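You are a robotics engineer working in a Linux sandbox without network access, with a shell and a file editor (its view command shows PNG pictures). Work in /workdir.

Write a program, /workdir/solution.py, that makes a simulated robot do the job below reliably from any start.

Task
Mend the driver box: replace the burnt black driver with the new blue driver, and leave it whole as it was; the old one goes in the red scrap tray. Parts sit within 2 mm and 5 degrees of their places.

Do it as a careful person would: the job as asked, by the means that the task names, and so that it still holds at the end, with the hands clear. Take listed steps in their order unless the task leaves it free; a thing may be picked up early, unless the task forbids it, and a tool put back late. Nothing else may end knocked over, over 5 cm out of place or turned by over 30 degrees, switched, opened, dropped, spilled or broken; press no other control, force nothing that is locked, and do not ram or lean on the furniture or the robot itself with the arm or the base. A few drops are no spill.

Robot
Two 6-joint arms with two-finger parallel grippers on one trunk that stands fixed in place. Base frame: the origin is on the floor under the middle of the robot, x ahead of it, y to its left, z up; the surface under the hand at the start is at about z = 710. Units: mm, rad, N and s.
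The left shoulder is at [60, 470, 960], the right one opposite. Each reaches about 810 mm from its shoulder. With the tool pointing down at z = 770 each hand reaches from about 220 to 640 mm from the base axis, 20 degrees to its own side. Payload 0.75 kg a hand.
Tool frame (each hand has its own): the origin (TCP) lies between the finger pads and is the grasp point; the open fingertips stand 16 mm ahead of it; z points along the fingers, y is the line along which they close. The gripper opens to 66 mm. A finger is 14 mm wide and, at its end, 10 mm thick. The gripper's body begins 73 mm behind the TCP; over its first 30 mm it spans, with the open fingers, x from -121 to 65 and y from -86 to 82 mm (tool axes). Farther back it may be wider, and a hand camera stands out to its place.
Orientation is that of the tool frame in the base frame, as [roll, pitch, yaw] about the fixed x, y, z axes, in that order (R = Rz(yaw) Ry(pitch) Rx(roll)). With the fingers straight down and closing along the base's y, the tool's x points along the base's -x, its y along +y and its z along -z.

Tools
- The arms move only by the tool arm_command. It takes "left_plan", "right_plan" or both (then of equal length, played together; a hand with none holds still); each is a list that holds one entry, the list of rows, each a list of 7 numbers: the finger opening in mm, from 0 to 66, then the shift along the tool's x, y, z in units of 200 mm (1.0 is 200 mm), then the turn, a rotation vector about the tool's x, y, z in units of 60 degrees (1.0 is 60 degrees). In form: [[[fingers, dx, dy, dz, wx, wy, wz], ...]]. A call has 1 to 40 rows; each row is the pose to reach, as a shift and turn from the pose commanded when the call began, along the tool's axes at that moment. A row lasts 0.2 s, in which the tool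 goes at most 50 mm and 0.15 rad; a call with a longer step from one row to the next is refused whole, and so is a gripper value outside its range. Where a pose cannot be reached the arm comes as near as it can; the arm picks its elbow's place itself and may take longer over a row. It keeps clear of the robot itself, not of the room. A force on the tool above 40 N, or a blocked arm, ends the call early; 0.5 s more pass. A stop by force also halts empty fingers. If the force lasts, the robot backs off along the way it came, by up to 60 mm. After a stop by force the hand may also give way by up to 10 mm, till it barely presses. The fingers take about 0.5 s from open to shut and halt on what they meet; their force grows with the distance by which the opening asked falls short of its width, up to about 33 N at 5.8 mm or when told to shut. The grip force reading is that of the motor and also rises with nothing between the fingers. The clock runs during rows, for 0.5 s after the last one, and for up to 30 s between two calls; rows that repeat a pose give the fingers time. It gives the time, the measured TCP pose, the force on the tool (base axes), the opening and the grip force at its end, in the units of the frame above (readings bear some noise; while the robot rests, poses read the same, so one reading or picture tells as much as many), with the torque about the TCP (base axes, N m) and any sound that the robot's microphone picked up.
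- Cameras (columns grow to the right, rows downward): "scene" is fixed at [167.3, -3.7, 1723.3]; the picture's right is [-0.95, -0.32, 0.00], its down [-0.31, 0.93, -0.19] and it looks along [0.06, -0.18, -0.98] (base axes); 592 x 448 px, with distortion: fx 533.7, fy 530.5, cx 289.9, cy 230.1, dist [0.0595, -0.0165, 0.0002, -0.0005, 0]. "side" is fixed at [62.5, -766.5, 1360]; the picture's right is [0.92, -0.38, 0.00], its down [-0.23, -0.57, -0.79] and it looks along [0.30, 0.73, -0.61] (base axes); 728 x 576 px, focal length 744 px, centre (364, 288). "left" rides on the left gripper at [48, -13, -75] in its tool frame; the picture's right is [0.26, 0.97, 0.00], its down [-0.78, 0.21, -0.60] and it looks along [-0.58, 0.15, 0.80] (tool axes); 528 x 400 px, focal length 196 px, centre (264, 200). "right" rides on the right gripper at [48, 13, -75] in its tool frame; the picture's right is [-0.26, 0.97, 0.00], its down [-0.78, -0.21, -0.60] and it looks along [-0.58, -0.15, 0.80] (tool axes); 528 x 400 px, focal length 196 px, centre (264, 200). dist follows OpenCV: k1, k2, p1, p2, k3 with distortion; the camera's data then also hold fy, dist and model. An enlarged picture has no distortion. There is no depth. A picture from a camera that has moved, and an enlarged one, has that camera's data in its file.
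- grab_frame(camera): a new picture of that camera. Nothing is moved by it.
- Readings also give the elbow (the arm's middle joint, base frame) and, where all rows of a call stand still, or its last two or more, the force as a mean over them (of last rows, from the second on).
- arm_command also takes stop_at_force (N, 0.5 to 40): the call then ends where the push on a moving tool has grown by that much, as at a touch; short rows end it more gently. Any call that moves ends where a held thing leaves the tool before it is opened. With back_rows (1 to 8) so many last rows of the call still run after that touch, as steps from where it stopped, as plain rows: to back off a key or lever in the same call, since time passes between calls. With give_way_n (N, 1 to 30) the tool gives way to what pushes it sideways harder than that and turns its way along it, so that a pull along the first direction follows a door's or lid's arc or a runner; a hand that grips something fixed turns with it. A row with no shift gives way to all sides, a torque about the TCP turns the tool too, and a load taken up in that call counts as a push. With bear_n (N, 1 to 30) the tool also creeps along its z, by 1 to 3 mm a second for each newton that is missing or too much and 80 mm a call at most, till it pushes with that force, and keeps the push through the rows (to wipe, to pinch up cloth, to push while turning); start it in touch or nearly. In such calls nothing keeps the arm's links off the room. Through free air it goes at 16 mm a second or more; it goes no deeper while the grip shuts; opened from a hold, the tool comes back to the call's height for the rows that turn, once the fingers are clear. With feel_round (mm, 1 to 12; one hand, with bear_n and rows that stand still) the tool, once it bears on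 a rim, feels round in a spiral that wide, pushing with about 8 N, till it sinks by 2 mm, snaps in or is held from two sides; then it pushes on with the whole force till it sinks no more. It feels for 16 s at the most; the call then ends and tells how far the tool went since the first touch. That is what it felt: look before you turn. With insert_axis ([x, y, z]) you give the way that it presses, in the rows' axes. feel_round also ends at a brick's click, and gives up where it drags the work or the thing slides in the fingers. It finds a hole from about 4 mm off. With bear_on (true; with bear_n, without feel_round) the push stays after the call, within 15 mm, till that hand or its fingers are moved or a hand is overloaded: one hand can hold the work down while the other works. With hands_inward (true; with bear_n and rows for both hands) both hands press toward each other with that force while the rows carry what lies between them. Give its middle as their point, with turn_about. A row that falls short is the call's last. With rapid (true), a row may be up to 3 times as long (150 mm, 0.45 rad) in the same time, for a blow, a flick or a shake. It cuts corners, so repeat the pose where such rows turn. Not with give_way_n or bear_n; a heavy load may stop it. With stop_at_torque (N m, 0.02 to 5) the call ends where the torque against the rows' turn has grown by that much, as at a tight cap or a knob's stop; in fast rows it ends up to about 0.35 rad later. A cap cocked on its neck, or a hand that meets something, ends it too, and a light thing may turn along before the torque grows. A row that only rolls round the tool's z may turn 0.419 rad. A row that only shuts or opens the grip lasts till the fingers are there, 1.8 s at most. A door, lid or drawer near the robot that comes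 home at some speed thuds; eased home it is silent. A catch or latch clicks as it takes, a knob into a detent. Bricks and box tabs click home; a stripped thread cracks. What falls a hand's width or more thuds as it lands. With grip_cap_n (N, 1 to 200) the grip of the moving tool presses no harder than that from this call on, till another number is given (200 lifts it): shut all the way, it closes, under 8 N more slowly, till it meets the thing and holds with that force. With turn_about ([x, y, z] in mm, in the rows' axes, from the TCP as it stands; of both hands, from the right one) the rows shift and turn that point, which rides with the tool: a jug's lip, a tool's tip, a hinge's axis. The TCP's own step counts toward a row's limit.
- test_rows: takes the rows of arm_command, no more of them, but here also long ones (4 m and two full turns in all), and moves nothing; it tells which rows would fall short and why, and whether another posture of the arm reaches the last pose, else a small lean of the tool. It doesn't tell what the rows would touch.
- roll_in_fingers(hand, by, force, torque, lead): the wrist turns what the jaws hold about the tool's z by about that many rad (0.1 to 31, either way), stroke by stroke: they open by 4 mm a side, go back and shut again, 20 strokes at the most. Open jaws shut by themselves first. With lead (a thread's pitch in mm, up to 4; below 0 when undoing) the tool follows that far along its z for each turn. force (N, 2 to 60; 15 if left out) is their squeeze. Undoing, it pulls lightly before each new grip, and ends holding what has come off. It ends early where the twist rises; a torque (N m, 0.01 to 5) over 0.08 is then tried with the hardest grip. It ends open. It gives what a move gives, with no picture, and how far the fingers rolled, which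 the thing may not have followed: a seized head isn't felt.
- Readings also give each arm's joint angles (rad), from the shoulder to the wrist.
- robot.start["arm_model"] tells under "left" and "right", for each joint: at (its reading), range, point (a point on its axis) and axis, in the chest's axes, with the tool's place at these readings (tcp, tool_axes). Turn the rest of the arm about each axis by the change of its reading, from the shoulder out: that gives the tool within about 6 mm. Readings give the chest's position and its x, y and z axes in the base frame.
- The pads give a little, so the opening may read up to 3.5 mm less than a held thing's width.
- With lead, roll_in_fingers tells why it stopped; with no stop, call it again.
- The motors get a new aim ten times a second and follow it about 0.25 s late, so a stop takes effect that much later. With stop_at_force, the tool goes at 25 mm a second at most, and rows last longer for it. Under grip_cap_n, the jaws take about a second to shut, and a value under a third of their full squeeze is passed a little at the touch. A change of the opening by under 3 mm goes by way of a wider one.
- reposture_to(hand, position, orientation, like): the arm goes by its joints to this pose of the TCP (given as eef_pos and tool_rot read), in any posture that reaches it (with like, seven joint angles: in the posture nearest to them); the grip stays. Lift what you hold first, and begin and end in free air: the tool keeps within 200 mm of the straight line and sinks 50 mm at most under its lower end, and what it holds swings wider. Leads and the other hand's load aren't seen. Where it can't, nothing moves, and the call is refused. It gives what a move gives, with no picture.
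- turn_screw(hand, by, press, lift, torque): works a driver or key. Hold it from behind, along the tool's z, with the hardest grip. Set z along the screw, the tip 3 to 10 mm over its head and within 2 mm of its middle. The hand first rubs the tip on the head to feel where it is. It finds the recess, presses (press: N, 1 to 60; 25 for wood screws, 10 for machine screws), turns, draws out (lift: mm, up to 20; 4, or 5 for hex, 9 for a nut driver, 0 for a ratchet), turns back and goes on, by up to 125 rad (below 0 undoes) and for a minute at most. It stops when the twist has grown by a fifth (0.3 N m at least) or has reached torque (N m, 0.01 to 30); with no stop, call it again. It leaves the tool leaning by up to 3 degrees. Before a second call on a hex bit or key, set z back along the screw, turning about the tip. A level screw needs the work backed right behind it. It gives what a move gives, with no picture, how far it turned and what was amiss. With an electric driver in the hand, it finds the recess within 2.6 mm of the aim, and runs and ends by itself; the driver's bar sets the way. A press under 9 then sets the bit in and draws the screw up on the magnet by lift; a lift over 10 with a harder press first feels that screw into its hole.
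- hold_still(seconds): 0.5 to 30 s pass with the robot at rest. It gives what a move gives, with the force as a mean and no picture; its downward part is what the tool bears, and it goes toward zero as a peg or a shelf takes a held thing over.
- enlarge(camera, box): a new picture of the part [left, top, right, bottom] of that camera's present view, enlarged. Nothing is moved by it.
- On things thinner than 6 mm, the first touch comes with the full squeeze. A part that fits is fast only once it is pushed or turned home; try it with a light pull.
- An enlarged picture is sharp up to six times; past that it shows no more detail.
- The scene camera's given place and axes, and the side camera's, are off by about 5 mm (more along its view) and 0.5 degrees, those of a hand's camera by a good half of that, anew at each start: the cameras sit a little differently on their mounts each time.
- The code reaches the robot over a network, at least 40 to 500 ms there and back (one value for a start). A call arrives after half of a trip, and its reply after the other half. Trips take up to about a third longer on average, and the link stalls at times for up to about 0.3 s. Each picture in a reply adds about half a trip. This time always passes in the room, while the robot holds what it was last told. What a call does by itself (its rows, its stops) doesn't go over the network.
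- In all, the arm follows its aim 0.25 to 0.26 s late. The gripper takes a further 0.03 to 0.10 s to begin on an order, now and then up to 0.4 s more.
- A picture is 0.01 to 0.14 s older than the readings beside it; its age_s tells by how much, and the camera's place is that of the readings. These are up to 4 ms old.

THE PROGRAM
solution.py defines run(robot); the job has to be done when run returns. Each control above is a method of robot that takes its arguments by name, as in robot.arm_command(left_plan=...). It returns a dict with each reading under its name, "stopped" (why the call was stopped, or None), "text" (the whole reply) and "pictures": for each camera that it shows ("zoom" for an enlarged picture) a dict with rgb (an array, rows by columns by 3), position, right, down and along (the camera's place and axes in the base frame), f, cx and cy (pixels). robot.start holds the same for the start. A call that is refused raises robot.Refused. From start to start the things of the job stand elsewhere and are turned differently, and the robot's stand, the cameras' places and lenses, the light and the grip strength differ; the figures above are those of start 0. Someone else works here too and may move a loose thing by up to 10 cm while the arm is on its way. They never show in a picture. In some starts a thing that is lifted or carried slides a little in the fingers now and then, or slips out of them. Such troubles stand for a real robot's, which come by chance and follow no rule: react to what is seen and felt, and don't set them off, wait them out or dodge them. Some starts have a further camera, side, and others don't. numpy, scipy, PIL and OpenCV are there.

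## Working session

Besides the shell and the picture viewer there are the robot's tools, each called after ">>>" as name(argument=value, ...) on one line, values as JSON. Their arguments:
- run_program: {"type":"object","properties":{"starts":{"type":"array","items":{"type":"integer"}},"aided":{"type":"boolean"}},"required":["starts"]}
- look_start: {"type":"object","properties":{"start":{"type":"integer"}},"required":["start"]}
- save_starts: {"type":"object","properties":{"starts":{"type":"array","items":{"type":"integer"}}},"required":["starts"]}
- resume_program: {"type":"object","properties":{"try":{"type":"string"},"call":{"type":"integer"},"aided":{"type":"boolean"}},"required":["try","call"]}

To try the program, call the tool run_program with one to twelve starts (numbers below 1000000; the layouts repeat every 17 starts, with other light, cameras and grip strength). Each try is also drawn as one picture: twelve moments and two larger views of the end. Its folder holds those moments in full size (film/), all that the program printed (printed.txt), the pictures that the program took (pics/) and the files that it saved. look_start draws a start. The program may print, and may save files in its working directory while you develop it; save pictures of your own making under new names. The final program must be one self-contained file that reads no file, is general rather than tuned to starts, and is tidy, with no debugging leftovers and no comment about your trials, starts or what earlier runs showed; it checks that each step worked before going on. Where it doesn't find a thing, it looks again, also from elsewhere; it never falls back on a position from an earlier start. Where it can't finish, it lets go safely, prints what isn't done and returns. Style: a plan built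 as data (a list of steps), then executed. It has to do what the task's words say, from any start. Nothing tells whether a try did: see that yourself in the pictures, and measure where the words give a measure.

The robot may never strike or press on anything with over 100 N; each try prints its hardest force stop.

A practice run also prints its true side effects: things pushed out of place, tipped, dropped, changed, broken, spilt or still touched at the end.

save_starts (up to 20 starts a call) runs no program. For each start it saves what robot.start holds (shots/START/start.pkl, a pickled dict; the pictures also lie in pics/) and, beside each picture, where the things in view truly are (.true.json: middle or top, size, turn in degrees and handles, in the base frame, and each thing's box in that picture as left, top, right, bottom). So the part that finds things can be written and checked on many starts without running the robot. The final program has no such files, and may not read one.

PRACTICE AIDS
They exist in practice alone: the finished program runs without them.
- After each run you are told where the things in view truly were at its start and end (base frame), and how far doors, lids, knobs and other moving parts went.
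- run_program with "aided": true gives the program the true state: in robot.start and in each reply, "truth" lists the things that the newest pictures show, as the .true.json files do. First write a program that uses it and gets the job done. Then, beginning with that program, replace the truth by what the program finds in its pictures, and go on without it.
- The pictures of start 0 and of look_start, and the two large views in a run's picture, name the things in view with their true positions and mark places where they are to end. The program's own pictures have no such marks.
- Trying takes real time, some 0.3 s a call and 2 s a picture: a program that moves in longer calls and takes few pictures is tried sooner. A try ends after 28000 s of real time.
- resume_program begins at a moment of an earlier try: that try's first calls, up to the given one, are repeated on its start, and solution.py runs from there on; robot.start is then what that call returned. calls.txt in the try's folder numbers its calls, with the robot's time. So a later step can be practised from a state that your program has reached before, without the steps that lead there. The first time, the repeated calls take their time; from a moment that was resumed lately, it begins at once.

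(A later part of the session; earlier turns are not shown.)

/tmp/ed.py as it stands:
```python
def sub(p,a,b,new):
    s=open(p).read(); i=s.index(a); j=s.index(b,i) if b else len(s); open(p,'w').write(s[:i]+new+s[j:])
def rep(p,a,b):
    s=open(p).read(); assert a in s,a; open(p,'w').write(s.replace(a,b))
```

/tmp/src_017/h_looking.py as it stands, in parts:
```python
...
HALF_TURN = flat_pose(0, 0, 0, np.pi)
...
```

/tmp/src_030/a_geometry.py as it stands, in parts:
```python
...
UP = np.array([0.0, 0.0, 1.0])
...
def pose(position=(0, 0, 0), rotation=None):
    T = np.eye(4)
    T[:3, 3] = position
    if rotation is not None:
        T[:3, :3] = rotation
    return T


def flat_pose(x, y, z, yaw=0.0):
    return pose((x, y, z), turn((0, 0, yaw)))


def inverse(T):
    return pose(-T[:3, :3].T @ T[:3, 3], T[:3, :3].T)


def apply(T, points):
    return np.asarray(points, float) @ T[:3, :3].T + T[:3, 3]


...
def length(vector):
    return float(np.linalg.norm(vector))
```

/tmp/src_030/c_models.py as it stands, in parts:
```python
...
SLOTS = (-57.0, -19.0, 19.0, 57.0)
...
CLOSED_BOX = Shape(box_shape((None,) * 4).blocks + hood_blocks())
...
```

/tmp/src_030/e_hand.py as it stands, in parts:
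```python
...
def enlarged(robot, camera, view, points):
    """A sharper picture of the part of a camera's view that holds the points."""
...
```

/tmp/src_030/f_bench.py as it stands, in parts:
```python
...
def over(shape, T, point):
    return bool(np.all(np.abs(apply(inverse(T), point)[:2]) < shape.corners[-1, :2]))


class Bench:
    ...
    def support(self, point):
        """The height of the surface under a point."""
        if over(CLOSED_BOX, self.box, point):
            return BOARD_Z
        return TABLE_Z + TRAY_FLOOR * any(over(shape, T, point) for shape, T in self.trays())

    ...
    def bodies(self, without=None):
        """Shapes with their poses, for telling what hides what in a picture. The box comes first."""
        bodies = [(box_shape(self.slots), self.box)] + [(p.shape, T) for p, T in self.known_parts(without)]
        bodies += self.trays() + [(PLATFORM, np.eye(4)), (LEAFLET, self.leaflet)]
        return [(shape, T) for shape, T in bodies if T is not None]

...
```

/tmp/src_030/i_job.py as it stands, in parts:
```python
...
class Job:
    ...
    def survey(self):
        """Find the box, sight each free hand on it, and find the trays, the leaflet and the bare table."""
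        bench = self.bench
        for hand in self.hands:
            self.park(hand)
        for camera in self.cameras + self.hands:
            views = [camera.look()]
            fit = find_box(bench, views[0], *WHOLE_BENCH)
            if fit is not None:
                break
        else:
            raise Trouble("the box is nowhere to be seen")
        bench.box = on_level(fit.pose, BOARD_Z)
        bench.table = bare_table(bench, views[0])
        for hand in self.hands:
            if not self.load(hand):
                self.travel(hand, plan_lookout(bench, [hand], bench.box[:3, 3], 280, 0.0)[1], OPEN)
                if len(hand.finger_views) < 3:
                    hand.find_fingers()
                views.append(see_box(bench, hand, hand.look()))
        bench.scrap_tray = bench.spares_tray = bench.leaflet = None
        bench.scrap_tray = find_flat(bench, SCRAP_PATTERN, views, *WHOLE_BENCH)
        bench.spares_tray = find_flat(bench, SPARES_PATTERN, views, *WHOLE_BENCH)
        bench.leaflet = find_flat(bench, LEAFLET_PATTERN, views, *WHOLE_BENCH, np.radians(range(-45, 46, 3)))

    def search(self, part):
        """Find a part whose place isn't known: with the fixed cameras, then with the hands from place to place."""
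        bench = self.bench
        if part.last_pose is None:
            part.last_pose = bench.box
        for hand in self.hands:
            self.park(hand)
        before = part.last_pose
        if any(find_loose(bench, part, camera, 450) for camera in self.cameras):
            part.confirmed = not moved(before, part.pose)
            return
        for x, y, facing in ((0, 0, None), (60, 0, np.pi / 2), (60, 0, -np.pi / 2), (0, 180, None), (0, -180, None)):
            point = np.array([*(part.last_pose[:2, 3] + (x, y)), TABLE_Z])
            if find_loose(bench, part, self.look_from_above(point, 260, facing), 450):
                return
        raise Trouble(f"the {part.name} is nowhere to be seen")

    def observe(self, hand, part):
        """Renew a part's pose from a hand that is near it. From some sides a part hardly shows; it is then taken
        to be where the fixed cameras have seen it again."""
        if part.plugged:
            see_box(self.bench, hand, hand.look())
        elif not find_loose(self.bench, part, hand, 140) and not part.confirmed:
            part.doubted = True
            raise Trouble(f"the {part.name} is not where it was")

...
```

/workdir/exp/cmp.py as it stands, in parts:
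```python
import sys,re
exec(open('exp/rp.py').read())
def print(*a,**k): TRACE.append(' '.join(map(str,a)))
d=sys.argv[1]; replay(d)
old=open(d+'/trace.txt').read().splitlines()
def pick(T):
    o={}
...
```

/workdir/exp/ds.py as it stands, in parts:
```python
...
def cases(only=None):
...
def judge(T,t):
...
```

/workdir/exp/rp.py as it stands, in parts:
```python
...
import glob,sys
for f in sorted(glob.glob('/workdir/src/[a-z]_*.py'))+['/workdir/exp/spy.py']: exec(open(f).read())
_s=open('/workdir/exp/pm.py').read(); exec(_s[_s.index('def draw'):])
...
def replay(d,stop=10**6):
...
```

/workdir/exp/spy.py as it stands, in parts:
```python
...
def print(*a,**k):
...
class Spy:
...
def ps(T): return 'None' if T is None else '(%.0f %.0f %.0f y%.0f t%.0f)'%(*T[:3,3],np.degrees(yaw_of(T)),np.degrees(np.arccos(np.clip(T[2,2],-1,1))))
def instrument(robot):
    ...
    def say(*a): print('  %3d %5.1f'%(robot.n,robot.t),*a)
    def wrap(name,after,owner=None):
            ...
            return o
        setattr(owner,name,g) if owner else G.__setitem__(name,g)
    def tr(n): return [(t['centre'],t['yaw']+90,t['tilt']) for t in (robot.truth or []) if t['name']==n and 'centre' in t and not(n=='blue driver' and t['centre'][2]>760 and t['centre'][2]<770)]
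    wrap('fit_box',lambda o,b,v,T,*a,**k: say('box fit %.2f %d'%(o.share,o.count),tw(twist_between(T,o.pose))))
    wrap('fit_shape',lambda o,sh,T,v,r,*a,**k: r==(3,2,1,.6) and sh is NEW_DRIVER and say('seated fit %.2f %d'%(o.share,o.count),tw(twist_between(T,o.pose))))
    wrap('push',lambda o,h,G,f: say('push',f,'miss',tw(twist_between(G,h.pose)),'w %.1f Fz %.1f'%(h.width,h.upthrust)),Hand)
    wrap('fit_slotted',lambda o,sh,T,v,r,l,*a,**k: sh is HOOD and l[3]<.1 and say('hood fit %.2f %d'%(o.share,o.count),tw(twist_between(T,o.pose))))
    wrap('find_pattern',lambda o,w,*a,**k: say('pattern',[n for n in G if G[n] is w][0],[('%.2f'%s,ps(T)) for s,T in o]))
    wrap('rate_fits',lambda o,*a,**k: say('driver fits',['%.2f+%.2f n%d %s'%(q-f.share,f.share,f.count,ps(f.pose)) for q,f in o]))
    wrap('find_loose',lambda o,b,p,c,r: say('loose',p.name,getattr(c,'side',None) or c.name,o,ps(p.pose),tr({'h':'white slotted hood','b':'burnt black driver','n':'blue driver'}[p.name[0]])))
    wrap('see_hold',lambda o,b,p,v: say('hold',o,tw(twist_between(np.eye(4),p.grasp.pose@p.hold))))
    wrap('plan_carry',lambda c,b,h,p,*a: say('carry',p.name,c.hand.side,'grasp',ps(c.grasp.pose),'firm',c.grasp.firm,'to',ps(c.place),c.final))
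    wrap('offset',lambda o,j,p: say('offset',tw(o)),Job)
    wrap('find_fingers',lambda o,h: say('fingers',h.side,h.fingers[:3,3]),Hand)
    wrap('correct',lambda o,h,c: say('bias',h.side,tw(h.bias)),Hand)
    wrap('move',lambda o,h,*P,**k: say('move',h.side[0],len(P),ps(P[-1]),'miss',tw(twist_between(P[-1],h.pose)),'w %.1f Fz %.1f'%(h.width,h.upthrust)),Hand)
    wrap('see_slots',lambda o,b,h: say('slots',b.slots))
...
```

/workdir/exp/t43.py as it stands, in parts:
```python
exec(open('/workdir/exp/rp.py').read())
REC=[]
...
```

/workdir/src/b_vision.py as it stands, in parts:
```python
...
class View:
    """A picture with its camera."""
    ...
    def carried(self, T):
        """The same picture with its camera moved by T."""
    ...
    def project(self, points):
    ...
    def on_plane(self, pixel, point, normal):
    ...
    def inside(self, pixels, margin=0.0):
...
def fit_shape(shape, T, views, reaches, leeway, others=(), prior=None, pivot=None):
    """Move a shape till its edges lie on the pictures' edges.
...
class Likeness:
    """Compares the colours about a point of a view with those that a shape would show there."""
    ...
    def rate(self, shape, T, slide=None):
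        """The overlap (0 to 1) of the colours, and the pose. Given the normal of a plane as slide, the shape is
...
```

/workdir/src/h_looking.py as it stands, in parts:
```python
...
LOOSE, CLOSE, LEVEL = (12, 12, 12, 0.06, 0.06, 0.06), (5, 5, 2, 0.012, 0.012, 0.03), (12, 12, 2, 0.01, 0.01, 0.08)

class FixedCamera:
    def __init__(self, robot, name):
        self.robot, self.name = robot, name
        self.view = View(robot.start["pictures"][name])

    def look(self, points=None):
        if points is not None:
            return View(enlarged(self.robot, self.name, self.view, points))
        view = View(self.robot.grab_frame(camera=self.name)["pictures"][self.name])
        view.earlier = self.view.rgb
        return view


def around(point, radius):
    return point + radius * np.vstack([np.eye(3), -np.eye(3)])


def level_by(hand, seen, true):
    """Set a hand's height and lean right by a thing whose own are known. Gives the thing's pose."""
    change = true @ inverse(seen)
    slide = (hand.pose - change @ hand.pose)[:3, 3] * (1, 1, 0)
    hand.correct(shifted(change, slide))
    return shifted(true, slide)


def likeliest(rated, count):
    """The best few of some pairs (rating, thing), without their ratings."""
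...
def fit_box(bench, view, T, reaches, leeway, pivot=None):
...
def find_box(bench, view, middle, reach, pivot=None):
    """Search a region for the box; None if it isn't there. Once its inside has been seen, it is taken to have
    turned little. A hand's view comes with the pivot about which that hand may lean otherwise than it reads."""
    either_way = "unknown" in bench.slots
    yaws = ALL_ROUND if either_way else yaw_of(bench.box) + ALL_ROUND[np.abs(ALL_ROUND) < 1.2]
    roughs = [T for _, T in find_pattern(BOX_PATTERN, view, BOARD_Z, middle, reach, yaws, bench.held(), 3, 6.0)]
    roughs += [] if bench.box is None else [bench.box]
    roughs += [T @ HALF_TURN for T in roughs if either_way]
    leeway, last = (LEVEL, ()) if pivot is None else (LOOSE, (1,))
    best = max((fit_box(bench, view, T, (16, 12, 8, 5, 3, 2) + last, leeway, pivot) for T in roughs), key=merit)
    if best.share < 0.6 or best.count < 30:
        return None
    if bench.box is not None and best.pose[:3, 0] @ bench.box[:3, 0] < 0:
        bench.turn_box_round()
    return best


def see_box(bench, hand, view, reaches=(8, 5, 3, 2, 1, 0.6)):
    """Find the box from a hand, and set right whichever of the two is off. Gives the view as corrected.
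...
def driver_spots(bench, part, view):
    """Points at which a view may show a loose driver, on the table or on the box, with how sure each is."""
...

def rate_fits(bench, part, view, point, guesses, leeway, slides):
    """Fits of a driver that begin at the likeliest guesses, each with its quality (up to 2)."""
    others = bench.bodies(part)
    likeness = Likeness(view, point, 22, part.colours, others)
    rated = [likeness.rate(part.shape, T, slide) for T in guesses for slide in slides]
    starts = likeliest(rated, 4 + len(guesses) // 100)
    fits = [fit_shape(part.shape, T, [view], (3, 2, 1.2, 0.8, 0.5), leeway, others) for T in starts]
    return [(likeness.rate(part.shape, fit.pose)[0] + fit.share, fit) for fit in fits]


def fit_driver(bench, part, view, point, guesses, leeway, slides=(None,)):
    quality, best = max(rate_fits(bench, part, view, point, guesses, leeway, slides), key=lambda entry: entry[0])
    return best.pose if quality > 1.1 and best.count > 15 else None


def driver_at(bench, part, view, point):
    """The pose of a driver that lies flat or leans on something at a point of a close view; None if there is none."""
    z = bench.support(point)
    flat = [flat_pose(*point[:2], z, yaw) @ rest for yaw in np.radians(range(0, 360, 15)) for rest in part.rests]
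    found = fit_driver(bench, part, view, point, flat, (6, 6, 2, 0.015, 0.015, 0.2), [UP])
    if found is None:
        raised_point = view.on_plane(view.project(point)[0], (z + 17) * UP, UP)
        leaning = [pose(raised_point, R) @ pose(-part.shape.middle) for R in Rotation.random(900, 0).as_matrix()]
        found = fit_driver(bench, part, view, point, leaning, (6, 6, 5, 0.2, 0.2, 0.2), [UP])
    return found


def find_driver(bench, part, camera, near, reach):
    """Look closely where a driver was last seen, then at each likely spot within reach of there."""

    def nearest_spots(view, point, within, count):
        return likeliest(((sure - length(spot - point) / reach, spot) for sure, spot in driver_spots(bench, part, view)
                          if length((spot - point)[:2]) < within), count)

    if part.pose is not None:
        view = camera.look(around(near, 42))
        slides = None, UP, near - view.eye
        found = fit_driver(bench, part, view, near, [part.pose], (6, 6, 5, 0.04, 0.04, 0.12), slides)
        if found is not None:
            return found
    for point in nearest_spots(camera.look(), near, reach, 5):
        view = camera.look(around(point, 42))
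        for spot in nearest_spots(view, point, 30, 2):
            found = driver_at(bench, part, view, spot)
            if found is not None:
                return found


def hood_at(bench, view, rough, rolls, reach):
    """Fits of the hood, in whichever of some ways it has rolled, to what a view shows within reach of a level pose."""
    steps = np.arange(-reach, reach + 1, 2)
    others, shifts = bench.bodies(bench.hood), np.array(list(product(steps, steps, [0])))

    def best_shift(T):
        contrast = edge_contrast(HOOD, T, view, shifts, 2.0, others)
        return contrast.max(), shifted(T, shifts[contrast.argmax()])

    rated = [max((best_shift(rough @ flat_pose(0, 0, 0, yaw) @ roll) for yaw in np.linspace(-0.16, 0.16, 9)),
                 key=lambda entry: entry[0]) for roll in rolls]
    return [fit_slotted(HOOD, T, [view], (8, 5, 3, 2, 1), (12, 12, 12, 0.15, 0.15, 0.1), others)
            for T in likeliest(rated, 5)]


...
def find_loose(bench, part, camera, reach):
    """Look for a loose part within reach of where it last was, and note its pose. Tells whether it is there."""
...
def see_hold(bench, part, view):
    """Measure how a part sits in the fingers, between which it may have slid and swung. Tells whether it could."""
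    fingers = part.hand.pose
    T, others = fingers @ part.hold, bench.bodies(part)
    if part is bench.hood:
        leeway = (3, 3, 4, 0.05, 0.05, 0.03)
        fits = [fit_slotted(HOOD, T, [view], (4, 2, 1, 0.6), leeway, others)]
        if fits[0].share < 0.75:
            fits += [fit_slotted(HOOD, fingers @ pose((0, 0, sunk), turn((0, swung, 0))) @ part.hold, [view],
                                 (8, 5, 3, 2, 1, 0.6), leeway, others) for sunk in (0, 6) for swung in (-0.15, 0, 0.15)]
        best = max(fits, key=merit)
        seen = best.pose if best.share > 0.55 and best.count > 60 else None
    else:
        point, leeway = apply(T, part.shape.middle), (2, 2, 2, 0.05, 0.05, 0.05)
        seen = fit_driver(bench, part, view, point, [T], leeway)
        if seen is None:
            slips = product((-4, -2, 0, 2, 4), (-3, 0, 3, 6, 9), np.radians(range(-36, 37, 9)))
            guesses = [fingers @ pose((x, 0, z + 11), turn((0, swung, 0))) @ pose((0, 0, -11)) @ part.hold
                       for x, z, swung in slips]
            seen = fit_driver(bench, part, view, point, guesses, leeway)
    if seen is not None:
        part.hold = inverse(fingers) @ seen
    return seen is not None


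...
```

```bash
cd /workdir && python - <<'E'
exec(open('exp/ed.py').read())
p='src/h_looking.py'
sub(p,"class FixedCamera","def around",'''class FixedCamera:
    def __init__(self, robot, name):
        self.robot, self.name = robot, name
        self.view = View(robot.start["pictures"][name])
        self.correction = np.eye(4)

    def look(self, points=None):
        if points is None:
            view = View(self.robot.grab_frame(camera=self.name)["pictures"][self.name])
            view.earlier = self.view.rgb
        else:
            view = View(enlarged(self.robot, self.name, self.view.carried(self.correction), points))
        return view.carried(self.correction)

    def sighted(self, bench):
        """This camera, set right by the open box, on which a loose driver has to be told from the others."""
        camera = copy(self)
        if not bench.hood.plugged:
            view = self.look(apply(bench.box, 1.2 * CLOSED_BOX.corners))
            fit = fit_box(bench, view, bench.box, (16, 12, 8, 5, 3, 2, 1), LEVEL)
            if fit.share > 0.6 and fit.count > 60:
                camera.correction = pose((bench.box - fit.pose)[:3, 3])
        return camera


''')
rep(p,"if best.share < 0.6 or best.count < 30:","if best.share < 0.52 or best.count < 30:")
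sub(p,"def rate_fits","def hood_at",'''def fit_driver(bench, part, view, point, guesses, leeway, slides=(None,)):
    """The best of a driver's fits from the likeliest guesses, with its quality: up to 1 for its colours and
    up to 1 for its edges."""
    others = bench.bodies(part)
    likeness = Likeness(view, point, 22, part.colours, others)
    rated = [likeness.rate(part.shape, T, slide) for T in guesses for slide in slides]
    fits = [fit_shape(part.shape, T, [view], (3, 2, 1.2, 0.8, 0.5), leeway, others)
            for T in likeliest(rated, 4 + len(guesses) // 100)]
    return max(((likeness.rate(part.shape, fit.pose)[0] + fit.share * fit.count / (fit.count + 8), fit.pose)
                for fit in fits), key=lambda entry: entry[0])


def driver_fits_at(bench, part, view, point):
    """Fits at a point of a close view: of a driver that lies flat, then of one that leans on something."""
    z = bench.support(point)
    flat = [flat_pose(*point[:2], z, yaw) @ rest for yaw in np.radians(range(0, 360, 15)) for rest in part.rests]
    yield fit_driver(bench, part, view, point, flat, (6, 6, 2, 0.015, 0.015, 0.2), [UP])
    raised_point = view.on_plane(view.project(point)[0], (z + 17) * UP, UP)
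    leaning = [pose(raised_point, R) @ pose(-part.shape.middle) for R in Rotation.random(900, 0).as_matrix()]
    quality, T = fit_driver(bench, part, view, point, leaning, (6, 6, 5, 0.2, 0.2, 0.2), [UP])
    yield quality - 0.08, T


def driver_fits(bench, part, camera, near, reach):
    """Fits of a driver where it was last seen, then at each likely spot within reach of there. Which way round
    it is shows only once it stands upright."""

    def nearest_spots(view, point, within, count):
        return likeliest(((sure - length(spot - point) / reach, spot) for sure, spot in driver_spots(bench, part, view)
                          if length((spot - point)[:2]) < within), count)

    if part.pose is not None:
        view = camera.look(around(near, 42))
        guesses = [part.pose, part.pose @ HALF_TURN] if part.pose[2, 2] > 0.7 else [part.pose]
        yield fit_driver(bench, part, view, near, guesses, (6, 6, 5, 0.04, 0.04, 0.12), (None, UP, near - view.eye))
    for point in nearest_spots(camera.look(), near, reach, 6):
        view = camera.look(around(point, 42))
        for spot in nearest_spots(view, point, 20, 1):
            yield from driver_fits_at(bench, part, view, spot)


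def find_driver(bench, part, camera, near, reach):
    """The pose of a loose driver by the first sure fit, else by the best fair one; None if there is neither."""
    plugged = [apply(bench.box, (0, y, 0)) for y, driver in zip(SLOTS, bench.slots) if driver]
    best, found = FAIR, None
    for quality, T in driver_fits(bench, part, camera, near, reach):
        if quality > best and all(length((apply(T, part.shape.middle) - point)[:2]) > 13 for point in plugged):
            best, found = quality, T
            if quality > SURE:
                break
    return found


''')
rep(p,"\n\n\nclass FixedCamera","\nFAIR, SURE = 1.08, 1.3\n\n\nclass FixedCamera")
rep(p,'''        seen = fit_driver(bench, part, view, point, [T], leeway)
        if seen is None:
''','''        quality, seen = fit_driver(bench, part, view, point, [T], leeway)
        if quality < FAIR:
''')
rep(p,'''            seen = fit_driver(bench, part, view, point, guesses, leeway)
''','''            quality, seen = fit_driver(bench, part, view, point, guesses, leeway)
        seen = seen if quality >= FAIR else None
''')
p='src/i_job.py'
rep(p,"find_loose(bench, part, camera, 450) for camera","find_loose(bench, part, camera.sighted(bench), 450) for camera")
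rep(p,'''        if part.plugged:
            see_box(self.bench, hand, hand.look())
        elif not find_loose(self.bench, part, hand, 140) and not part.confirmed:
''','''        bench = self.bench
        if part.plugged or part is not bench.hood and over(CLOSED_BOX, bench.box, part.pose[:3, 3]):
            see_box(bench, hand, hand.look())
        if not part.plugged and not find_loose(bench, part, hand, 140) and not part.confirmed:
''')
rep('exp/spy.py',"""    wrap('rate_fits',lambda o,*a,**k: say('driver fits',['%.2f+%.2f n%d %s'%(q-f.share,f.share,f.count,ps(f.pose)) for q,f in o]))""","""    wrap('fit_driver',lambda o,b,p,v,pt,g,*a: say('driver fit',len(g),'%.2f'%o[0],ps(o[1])))""")
E
cat > exp/t47.py <<'E'
exec(open('/workdir/exp/ds.py').read())
def driver_at(b,part,v,p):
    best=(0,None)
    for q,T in driver_fits_at(b,part,v,p):
        if any(length((apply(T,part.shape.middle)-apply(b.box,(0,y,0)))[:2])<13 for y,d in zip(SLOTS,b.slots) if d): continue
        if q>best[0]: best=q,T
        if q>SURE: break
    return best
for run,b,recs,truth in cases(sys.argv[1].split(',')):
    C={}
    for r in recs:
        if r['kind']=='box':
            fit=fit_box(b,r['view'],b.box,(16,12,8,5,3,2,1),LEVEL); C[r['cam']]=pose((b.box-fit.pose)[:3,3]*(fit.share>.6 and fit.count>60))
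            if fit.share<.7: print('   sight',r['cam'],'%.2f'%fit.share,fit.count,C[r['cam']][:3,3])
    for k,t in truth.items():
        part=getattr(b,k); line=[]; false=[]
        for r in recs:
            v=r['view'].carried(C.get(r['cam'],np.eye(4)))
            if r['kind']=='wide' and r['part'] in (None,k):
                near=apply(part.last_pose,part.shape.middle)
                sp=likeliest([(s-length(p-near)/450,p) for s,p in driver_spots(b,part,v)],99); d=[length((p-t[0])[:2]) for p in sp]
                line.append('%s#%s'%(r['cam'][:2],next((i for i,x in enumerate(d) if x<25),'-')))
            if r['kind']=='zoom' and r['part']==k:
                al=likeliest(driver_spots(b,part,v),99); sp=[p for p in al if length((p-t[0])[:2])<25]
                q,T=driver_at(b,part,v,sp[0]) if sp else (0,None); j=judge(T,t)
                line.append('%.2f%s'%(q,'' if j[:2]=='ok' else j))
                for p in [p for p in al if length((p-t[0])[:2])>30 and v.inside(v.project(p)[0],60)][:2]:
                    q,T=driver_at(b,part,v,p)
                    if q>1 and judge(T,t)[0]=='B': false.append('%s %.2f %s'%(r['cam'],q,apply(inverse(b.box)@T,part.shape.middle).round()))
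        print(run,k,t[2],' '.join(line),false or '',flush=True)
E
(python exp/t47.py 170,171,172,173,174,175 > /tmp/a.txt &  python exp/t47.py 177,178,180,182,184,186 > /tmp/b.txt; wait); cat /tmp/a.txt /tmp/b.txt
```

```text
170 burnt 105 sc#0 si#0 0.93 0.74BAD(2 -1 -1 y-1 t-31) ri#0 0.74BAD(-5 -1 1 y-8 t+30) ri#1 1.33 
170 spare 100 sc#0 si#0 1.39 1.56 le#0 1.33 le#1 1.49 
   sight side 0.18 151 [ 0. -0. -0.]
171 burnt 0 sc#0 si#0 1.35BAD(-2 0 5 y-0 t+23) 1.21 ri#0 1.32 ri#0 1.53 
171 spare 180 sc#1 si#3 1.57 1.45 ri#4 1.22 le#- 0.24BAD(-4 1 5 y+66 t-117) ['side 1.50 [15. 21. 13.]', 'side 1.51 [15. 59. 13.]']
172 burnt 0 sc#0 si#0 1.59 1.54 ri#0 1.45 ri#0 1.66 
172 spare 0 sc#0 si#0 ri#0 1.47 ri#0 1.49 
173 burnt 0 sc#0 si#0 1.55 1.50 le#0 1.56 ri#0 1.49 
173 spare 180 sc#0 si#1 1.60 1.43 le#0 1.66 le#0 1.62 
174 burnt 0 sc#0 si#0 1.37 1.20 ri#0 1.31BAD(3 -1 -4 y+0 t+24) ri#0 1.43 
174 spare 116 sc#1 si#0 1.47 1.45 le#0 1.41 le#0 1.55 
   sight side 0.59 648 [ 0. -0. -0.]
175 burnt 0 sc#0 si#0 1.49 0.77BAD(14 -9 -0 y-104 t+180) ri#0 1.54 ri#0 1.40 ['side 1.20 [  91. -166.  -29.]']
175 spare 180 sc#0 si#- 1.32 0.00NONE le#2 1.57 le#0 1.59 
   sight side 0.61 598 [ 1.1  6.9 -2.1]
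177 burnt 0 sc#0 si#0 1.39BAD(-0 1 4 y-2 t+14) 1.25BAD(-4 1 4 y+131 t+90) ri#0 1.57 ri#0 1.58 
177 spare 100 sc#0 si#0 1.23 1.33 ri#0 1.30 ri#0 1.44 
178 burnt 100 sc#0 si#0 1.05BAD(4 5 9 y-34 t+30) 1.55 ri#0 1.64 ri#0 1.53 
178 spare 100 sc#0 si#0 1.44 1.56 ri#1 1.44 ri#0 1.65 
180 burnt 54 sc#0 si#0 1.40 1.42 le#0 0.79BAD(9 7 3 y+3 t-18) le#0 1.45 ['left 1.07 [ 2. -7. 15.]']
180 spare 105 sc#2 si#0 1.46 1.50 ri#0 1.65 le#0 1.63 
182 burnt 100 sc#0 si#0 1.34 1.36 ri#0 1.56 ri#0 1.53 
182 spare 100 sc#0 si#0 1.40 1.54 ri#0 1.43 ri#0 1.37 
184 burnt 180 sc#0 si#0 1.45 1.46 ri#0 1.55 ri#0 1.12BAD(-3 -3 5 y+178 t-21) 
184 spare 0 sc#0 si#0 1.62 1.63 le#0 1.59 le#0 1.54 
186 spare 100 sc#0 si#0 1.33 1.54 le#0 1.52 le#0 1.56 
```

```bash
cd /workdir && python - <<'E'
exec(open('exp/ed.py').read())
p='src/h_looking.py'
rep(p,'''            view = self.look(apply(bench.box, 1.2 * CLOSED_BOX.corners))
            fit = fit_box(bench, view, bench.box, (16, 12, 8, 5, 3, 2, 1), LEVEL)
            if fit.share > 0.6 and fit.count > 60:
''','''            fit = find_box(bench, self.look(apply(bench.box, 1.3 * CLOSED_BOX.corners)), bench.box[:2, 3], (24, 24))
            if fit is not None:
''')
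E
cat > exp/t54.py <<'E'
exec(open('/workdir/exp/ds.py').read())
for run,b,recs,truth in cases(sys.argv[1].split(',')):
    C={}; s=[]
    for r in recs:
        if r['kind']=='box':
            fit=find_box(b,r['view'],b.box[:2,3],(24,24))
            if fit: C[r['cam']]=pose((b.box-fit.pose)[:3,3])
            s.append('%s %.2f %d %s'%(r['cam'],fit.share,fit.count,C[r['cam']][:3,3].round()) if fit else 'NONE')
    print('  ',*s)
    for k,t in truth.items():
        part=getattr(b,k); line=[]
        for r in recs:
            v=r['view'].carried(C.get(r['cam'],np.eye(4)))
            if r['kind']=='zoom' and r['part']==k:
                sp=[p for p in likeliest(driver_spots(b,part,v),99) if length((p-t[0])[:2])<25]
                if sp: line.append('/'.join('%.2f%s'%(q+.08*i,'' if judge(T,t)[0]=='o' else '!') for i,(q,T) in enumerate(driver_fits_at(b,part,v,sp[0]))))
        print(run,k,t[2],'  '.join(line),flush=True)
E
(python exp/t54.py 170,171,172,173,174,175 > /tmp/a.txt &  python exp/t54.py 177,178,180,182,184,186 > /tmp/b.txt; wait); cat /tmp/a.txt /tmp/b.txt
```

```text
   scene 0.80 595 [-0. -0. -1.] side 0.89 541 [-1. -8. -6.]
170 burnt 105 0.80/0.97  0.69!/0.85  0.60!/0.82!  1.33/1.32!
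170 spare 100 1.42/1.48  1.56/1.56  1.33/1.37  1.49/1.62
   scene 0.87 638 [ 0. -0. -4.] side 0.80 520 [-15.  -3.  -2.]
171 burnt 0 1.23/1.41!  1.47/1.54!  1.32/1.44!  1.53/1.51
171 spare 180 1.57/1.57  1.46/1.56  1.22/1.27  0.21!/0.32!
   scene 0.89 639 [-1.  0. -5.] side 0.85 558 [-5. 13.  1.]
172 burnt 0 1.59/1.62!  1.54/1.44!  1.45/1.64!  1.66/1.67
172 spare 0 1.47/1.54  1.49/1.52
   scene 0.90 547 [ 0. -1.  7.] side 0.70 455 [ 6. 10.  1.]
173 burnt 0 1.55/1.38!  1.48/1.41!  1.56/1.59  1.49/1.50
173 spare 180 1.59/1.59  1.43/1.40  1.66/1.65  1.62/1.62
   scene 0.89 659 [ 1. -0. -5.] side 0.85 547 [ -4. -10.   5.]
174 burnt 0 1.39/1.48  1.21/1.20  1.24/1.39!  1.43/1.42
174 spare 116 0.98!/1.55  0.72!/1.48  0.90/1.49  0.90!/1.63
   scene 0.87 644 [ 1. -0.  8.] side 0.57 419 [ 21. -24.  -7.]
175 burnt 0 1.49/1.47  1.09/1.11  1.54/1.53  1.40/1.30!
175 spare 180 1.28/1.35  1.51/1.55  1.57/1.55  1.59/1.58
   scene 0.84 572 [-1. -1.  6.] side 0.62 408 [ 2. 10. -3.]
177 burnt 0 1.25/1.47!  1.05!/1.34!  1.57/1.60  1.58/1.56!
177 spare 100 1.24/1.30  1.35/1.23  1.30/1.30  1.44/1.47
   scene 0.86 385 [-0. -0. -1.] side 0.87 617 [-4.  7.  1.]
178 burnt 100 0.85/1.17!  1.54/1.57  1.64/1.64  1.53/1.31!
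178 spare 100 1.44/1.44  1.54/1.32  1.44/1.31  1.65/1.63
   scene 0.84 609 [  3.   1. -15.] side 0.81 520 [ 0. -0. -0.]
180 burnt 54 0.85!/1.48  0.89!/1.51  0.70!/0.87!  0.92!/1.53
180 spare 105 1.49/1.48  1.50/1.46  1.65/1.65  1.63/1.59
   scene 0.77 583 [ 2. -1. 10.] side 0.85 711 [ 6. 11. -5.]
182 burnt 100 1.34/1.41!  1.37/1.36  1.56/1.56  1.53/1.25
182 spare 100 1.40/1.41  1.55/1.56  1.43/1.54  1.37/1.38
   scene 0.80 667 [-1.  0. -1.] side 0.86 698 [ 0. -0. -1.]
184 burnt 180 1.53/1.46  1.46/1.40!  1.55/1.32!  1.11/1.20!
184 spare 0 1.63/1.65  1.63/1.65  1.59/1.61  1.54/1.55
   scene 0.81 378 [ 0.  0. -5.] side 0.91 606 [ 5. -6.  1.]
186 spare 100 1.35/1.35  1.54/1.56  1.52/1.43  1.56/1.57
```

```bash
cd /workdir && python - <<'E'
exec(open('exp/ed.py').read())
p='src/h_looking.py'
sub(p,"def driver_fits_at","def driver_fits(",'''def fit_driver_at(bench, part, view, point):
    """The same at a point of a close view, for a driver that lies flat or else leans on something."""
    z = bench.support(point)
    flat = [flat_pose(*point[:2], z, yaw) @ rest for yaw in np.radians(range(0, 360, 15)) for rest in part.rests]
    quality, T = fit_driver(bench, part, view, point, flat, (6, 6, 2, 0.015, 0.015, 0.2), [UP])
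    if quality >= FAIR:
        return quality, T
    raised_point = view.on_plane(view.project(point)[0], (z + 17) * UP, UP)
    leaning = [pose(raised_point, R) @ pose(-part.shape.middle) for R in Rotation.random(900, 0).as_matrix()]
    quality, T = fit_driver(bench, part, view, point, leaning, (6, 6, 5, 0.2, 0.2, 0.2), [UP])
    return quality - 0.1, T


''')
rep(p,"yield from driver_fits_at(","yield fit_driver_at(")
E
(for s in 200 201 202 203 204 205; do python exp/cmp.py runs/030_start$s 2>&1 | tail -7; done > /tmp/a.txt & for s in 206 207 208 209 210 211; do python exp/cmp.py runs/030_start$s 2>&1 | tail -7; done > /tmp/b.txt; wait); cut -c1-220 /tmp/a.txt /tmp/b.txt
```

```text
runs/030_start200 ['done: move the hands clear', 'calls 130 pics 44 robot time 283.4 real 37 cpu 37']
[  0.86   0.87 423.34 423.28]
runs/030_start201 ['done: move the hands clear', 'calls 133 pics 47 robot time 300.5 real 39 cpu 39']
(91, 'box fit')  0.39 356 [-1.4 0.5 -0.1 | 0.5 0.1 -0.1] ->  0.41 370 [-1.4 1.7 0.0 | 0.2 0.0 -0.1]
[  0.88   0.88 410.15 410.45]
runs/030_start202 ['done: move the hands clear', 'calls 131 pics 45 robot time 311.9 real 51 cpu 51']
[  0.83   0.83 375.32 375.23]
runs/030_start203 ['calls 122 pics 40 robot time 262.2 real 43 cpu 43', 'diverged at 122: grab_frame vs arm_command']
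(96, 'hood fit')  0.15 57 [2.0 0.8 1.5 | -0.8 0.0 -0.5] ->  0.16 60 [1.7 0.1 0.2 | -1.9 0.4 -0.4]
(119, 'box fit')  0.91 60 [-0.2 0.2 -1.2 | 0.5 0.0 -0.2] ->  0.94 61 [-0.2 -1.8 -1.1 | 0.4 -0.0 -0.2]
[  0.83   0.83 393.45 393.62]
runs/030_start204 ['done: move the hands clear', 'calls 121 pics 41 robot time 251.3 real 41 cpu 41']
[  0.88   0.88 406.64 406.7 ]
runs/030_start205 ['calls 21 pics 14 robot time 58.5 real 18 cpu 19', 'diverged at 21: arm_command vs enlarge']
[  0.66   0.66 255.5  255.5 ]
runs/030_start206 ['calls 68 pics 27 robot time 160.3 real 26 cpu 26', 'diverged at 68: grab_frame vs enlarge']
[  0.84   0.84 381.5  381.5 ]
runs/030_start207 ['done: move the hands clear', 'calls 119 pics 43 robot time 320.1 real 43 cpu 43']
[  0.83   0.83 378.   378.  ]
runs/030_start208 ['done: move the hands clear', 'calls 112 pics 42 robot time 281.2 real 41 cpu 41']
[  0.84   0.85 375.62 375.44]
runs/030_start209 ['done: move the hands clear', 'calls 132 pics 45 robot time 309.9 real 40 cpu 40']
[  0.88   0.88 437.13 437.17]
runs/030_start210 ['calls 21 pics 14 robot time 61.6 real 18 cpu 18', 'diverged at 21: arm_command vs enlarge']
[  0.69   0.69 253.25 253.25]
runs/030_start211 ['done: move the hands clear', 'calls 128 pics 44 robot time 285.8 real 53 cpu 52']
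(59, 'loose burnt')  driver right True (347 -250 714 y0 t0) [] ->  driver right True (346 -253 714 y0 t0) []
[  0.84   0.84 387.45 387.34]
```

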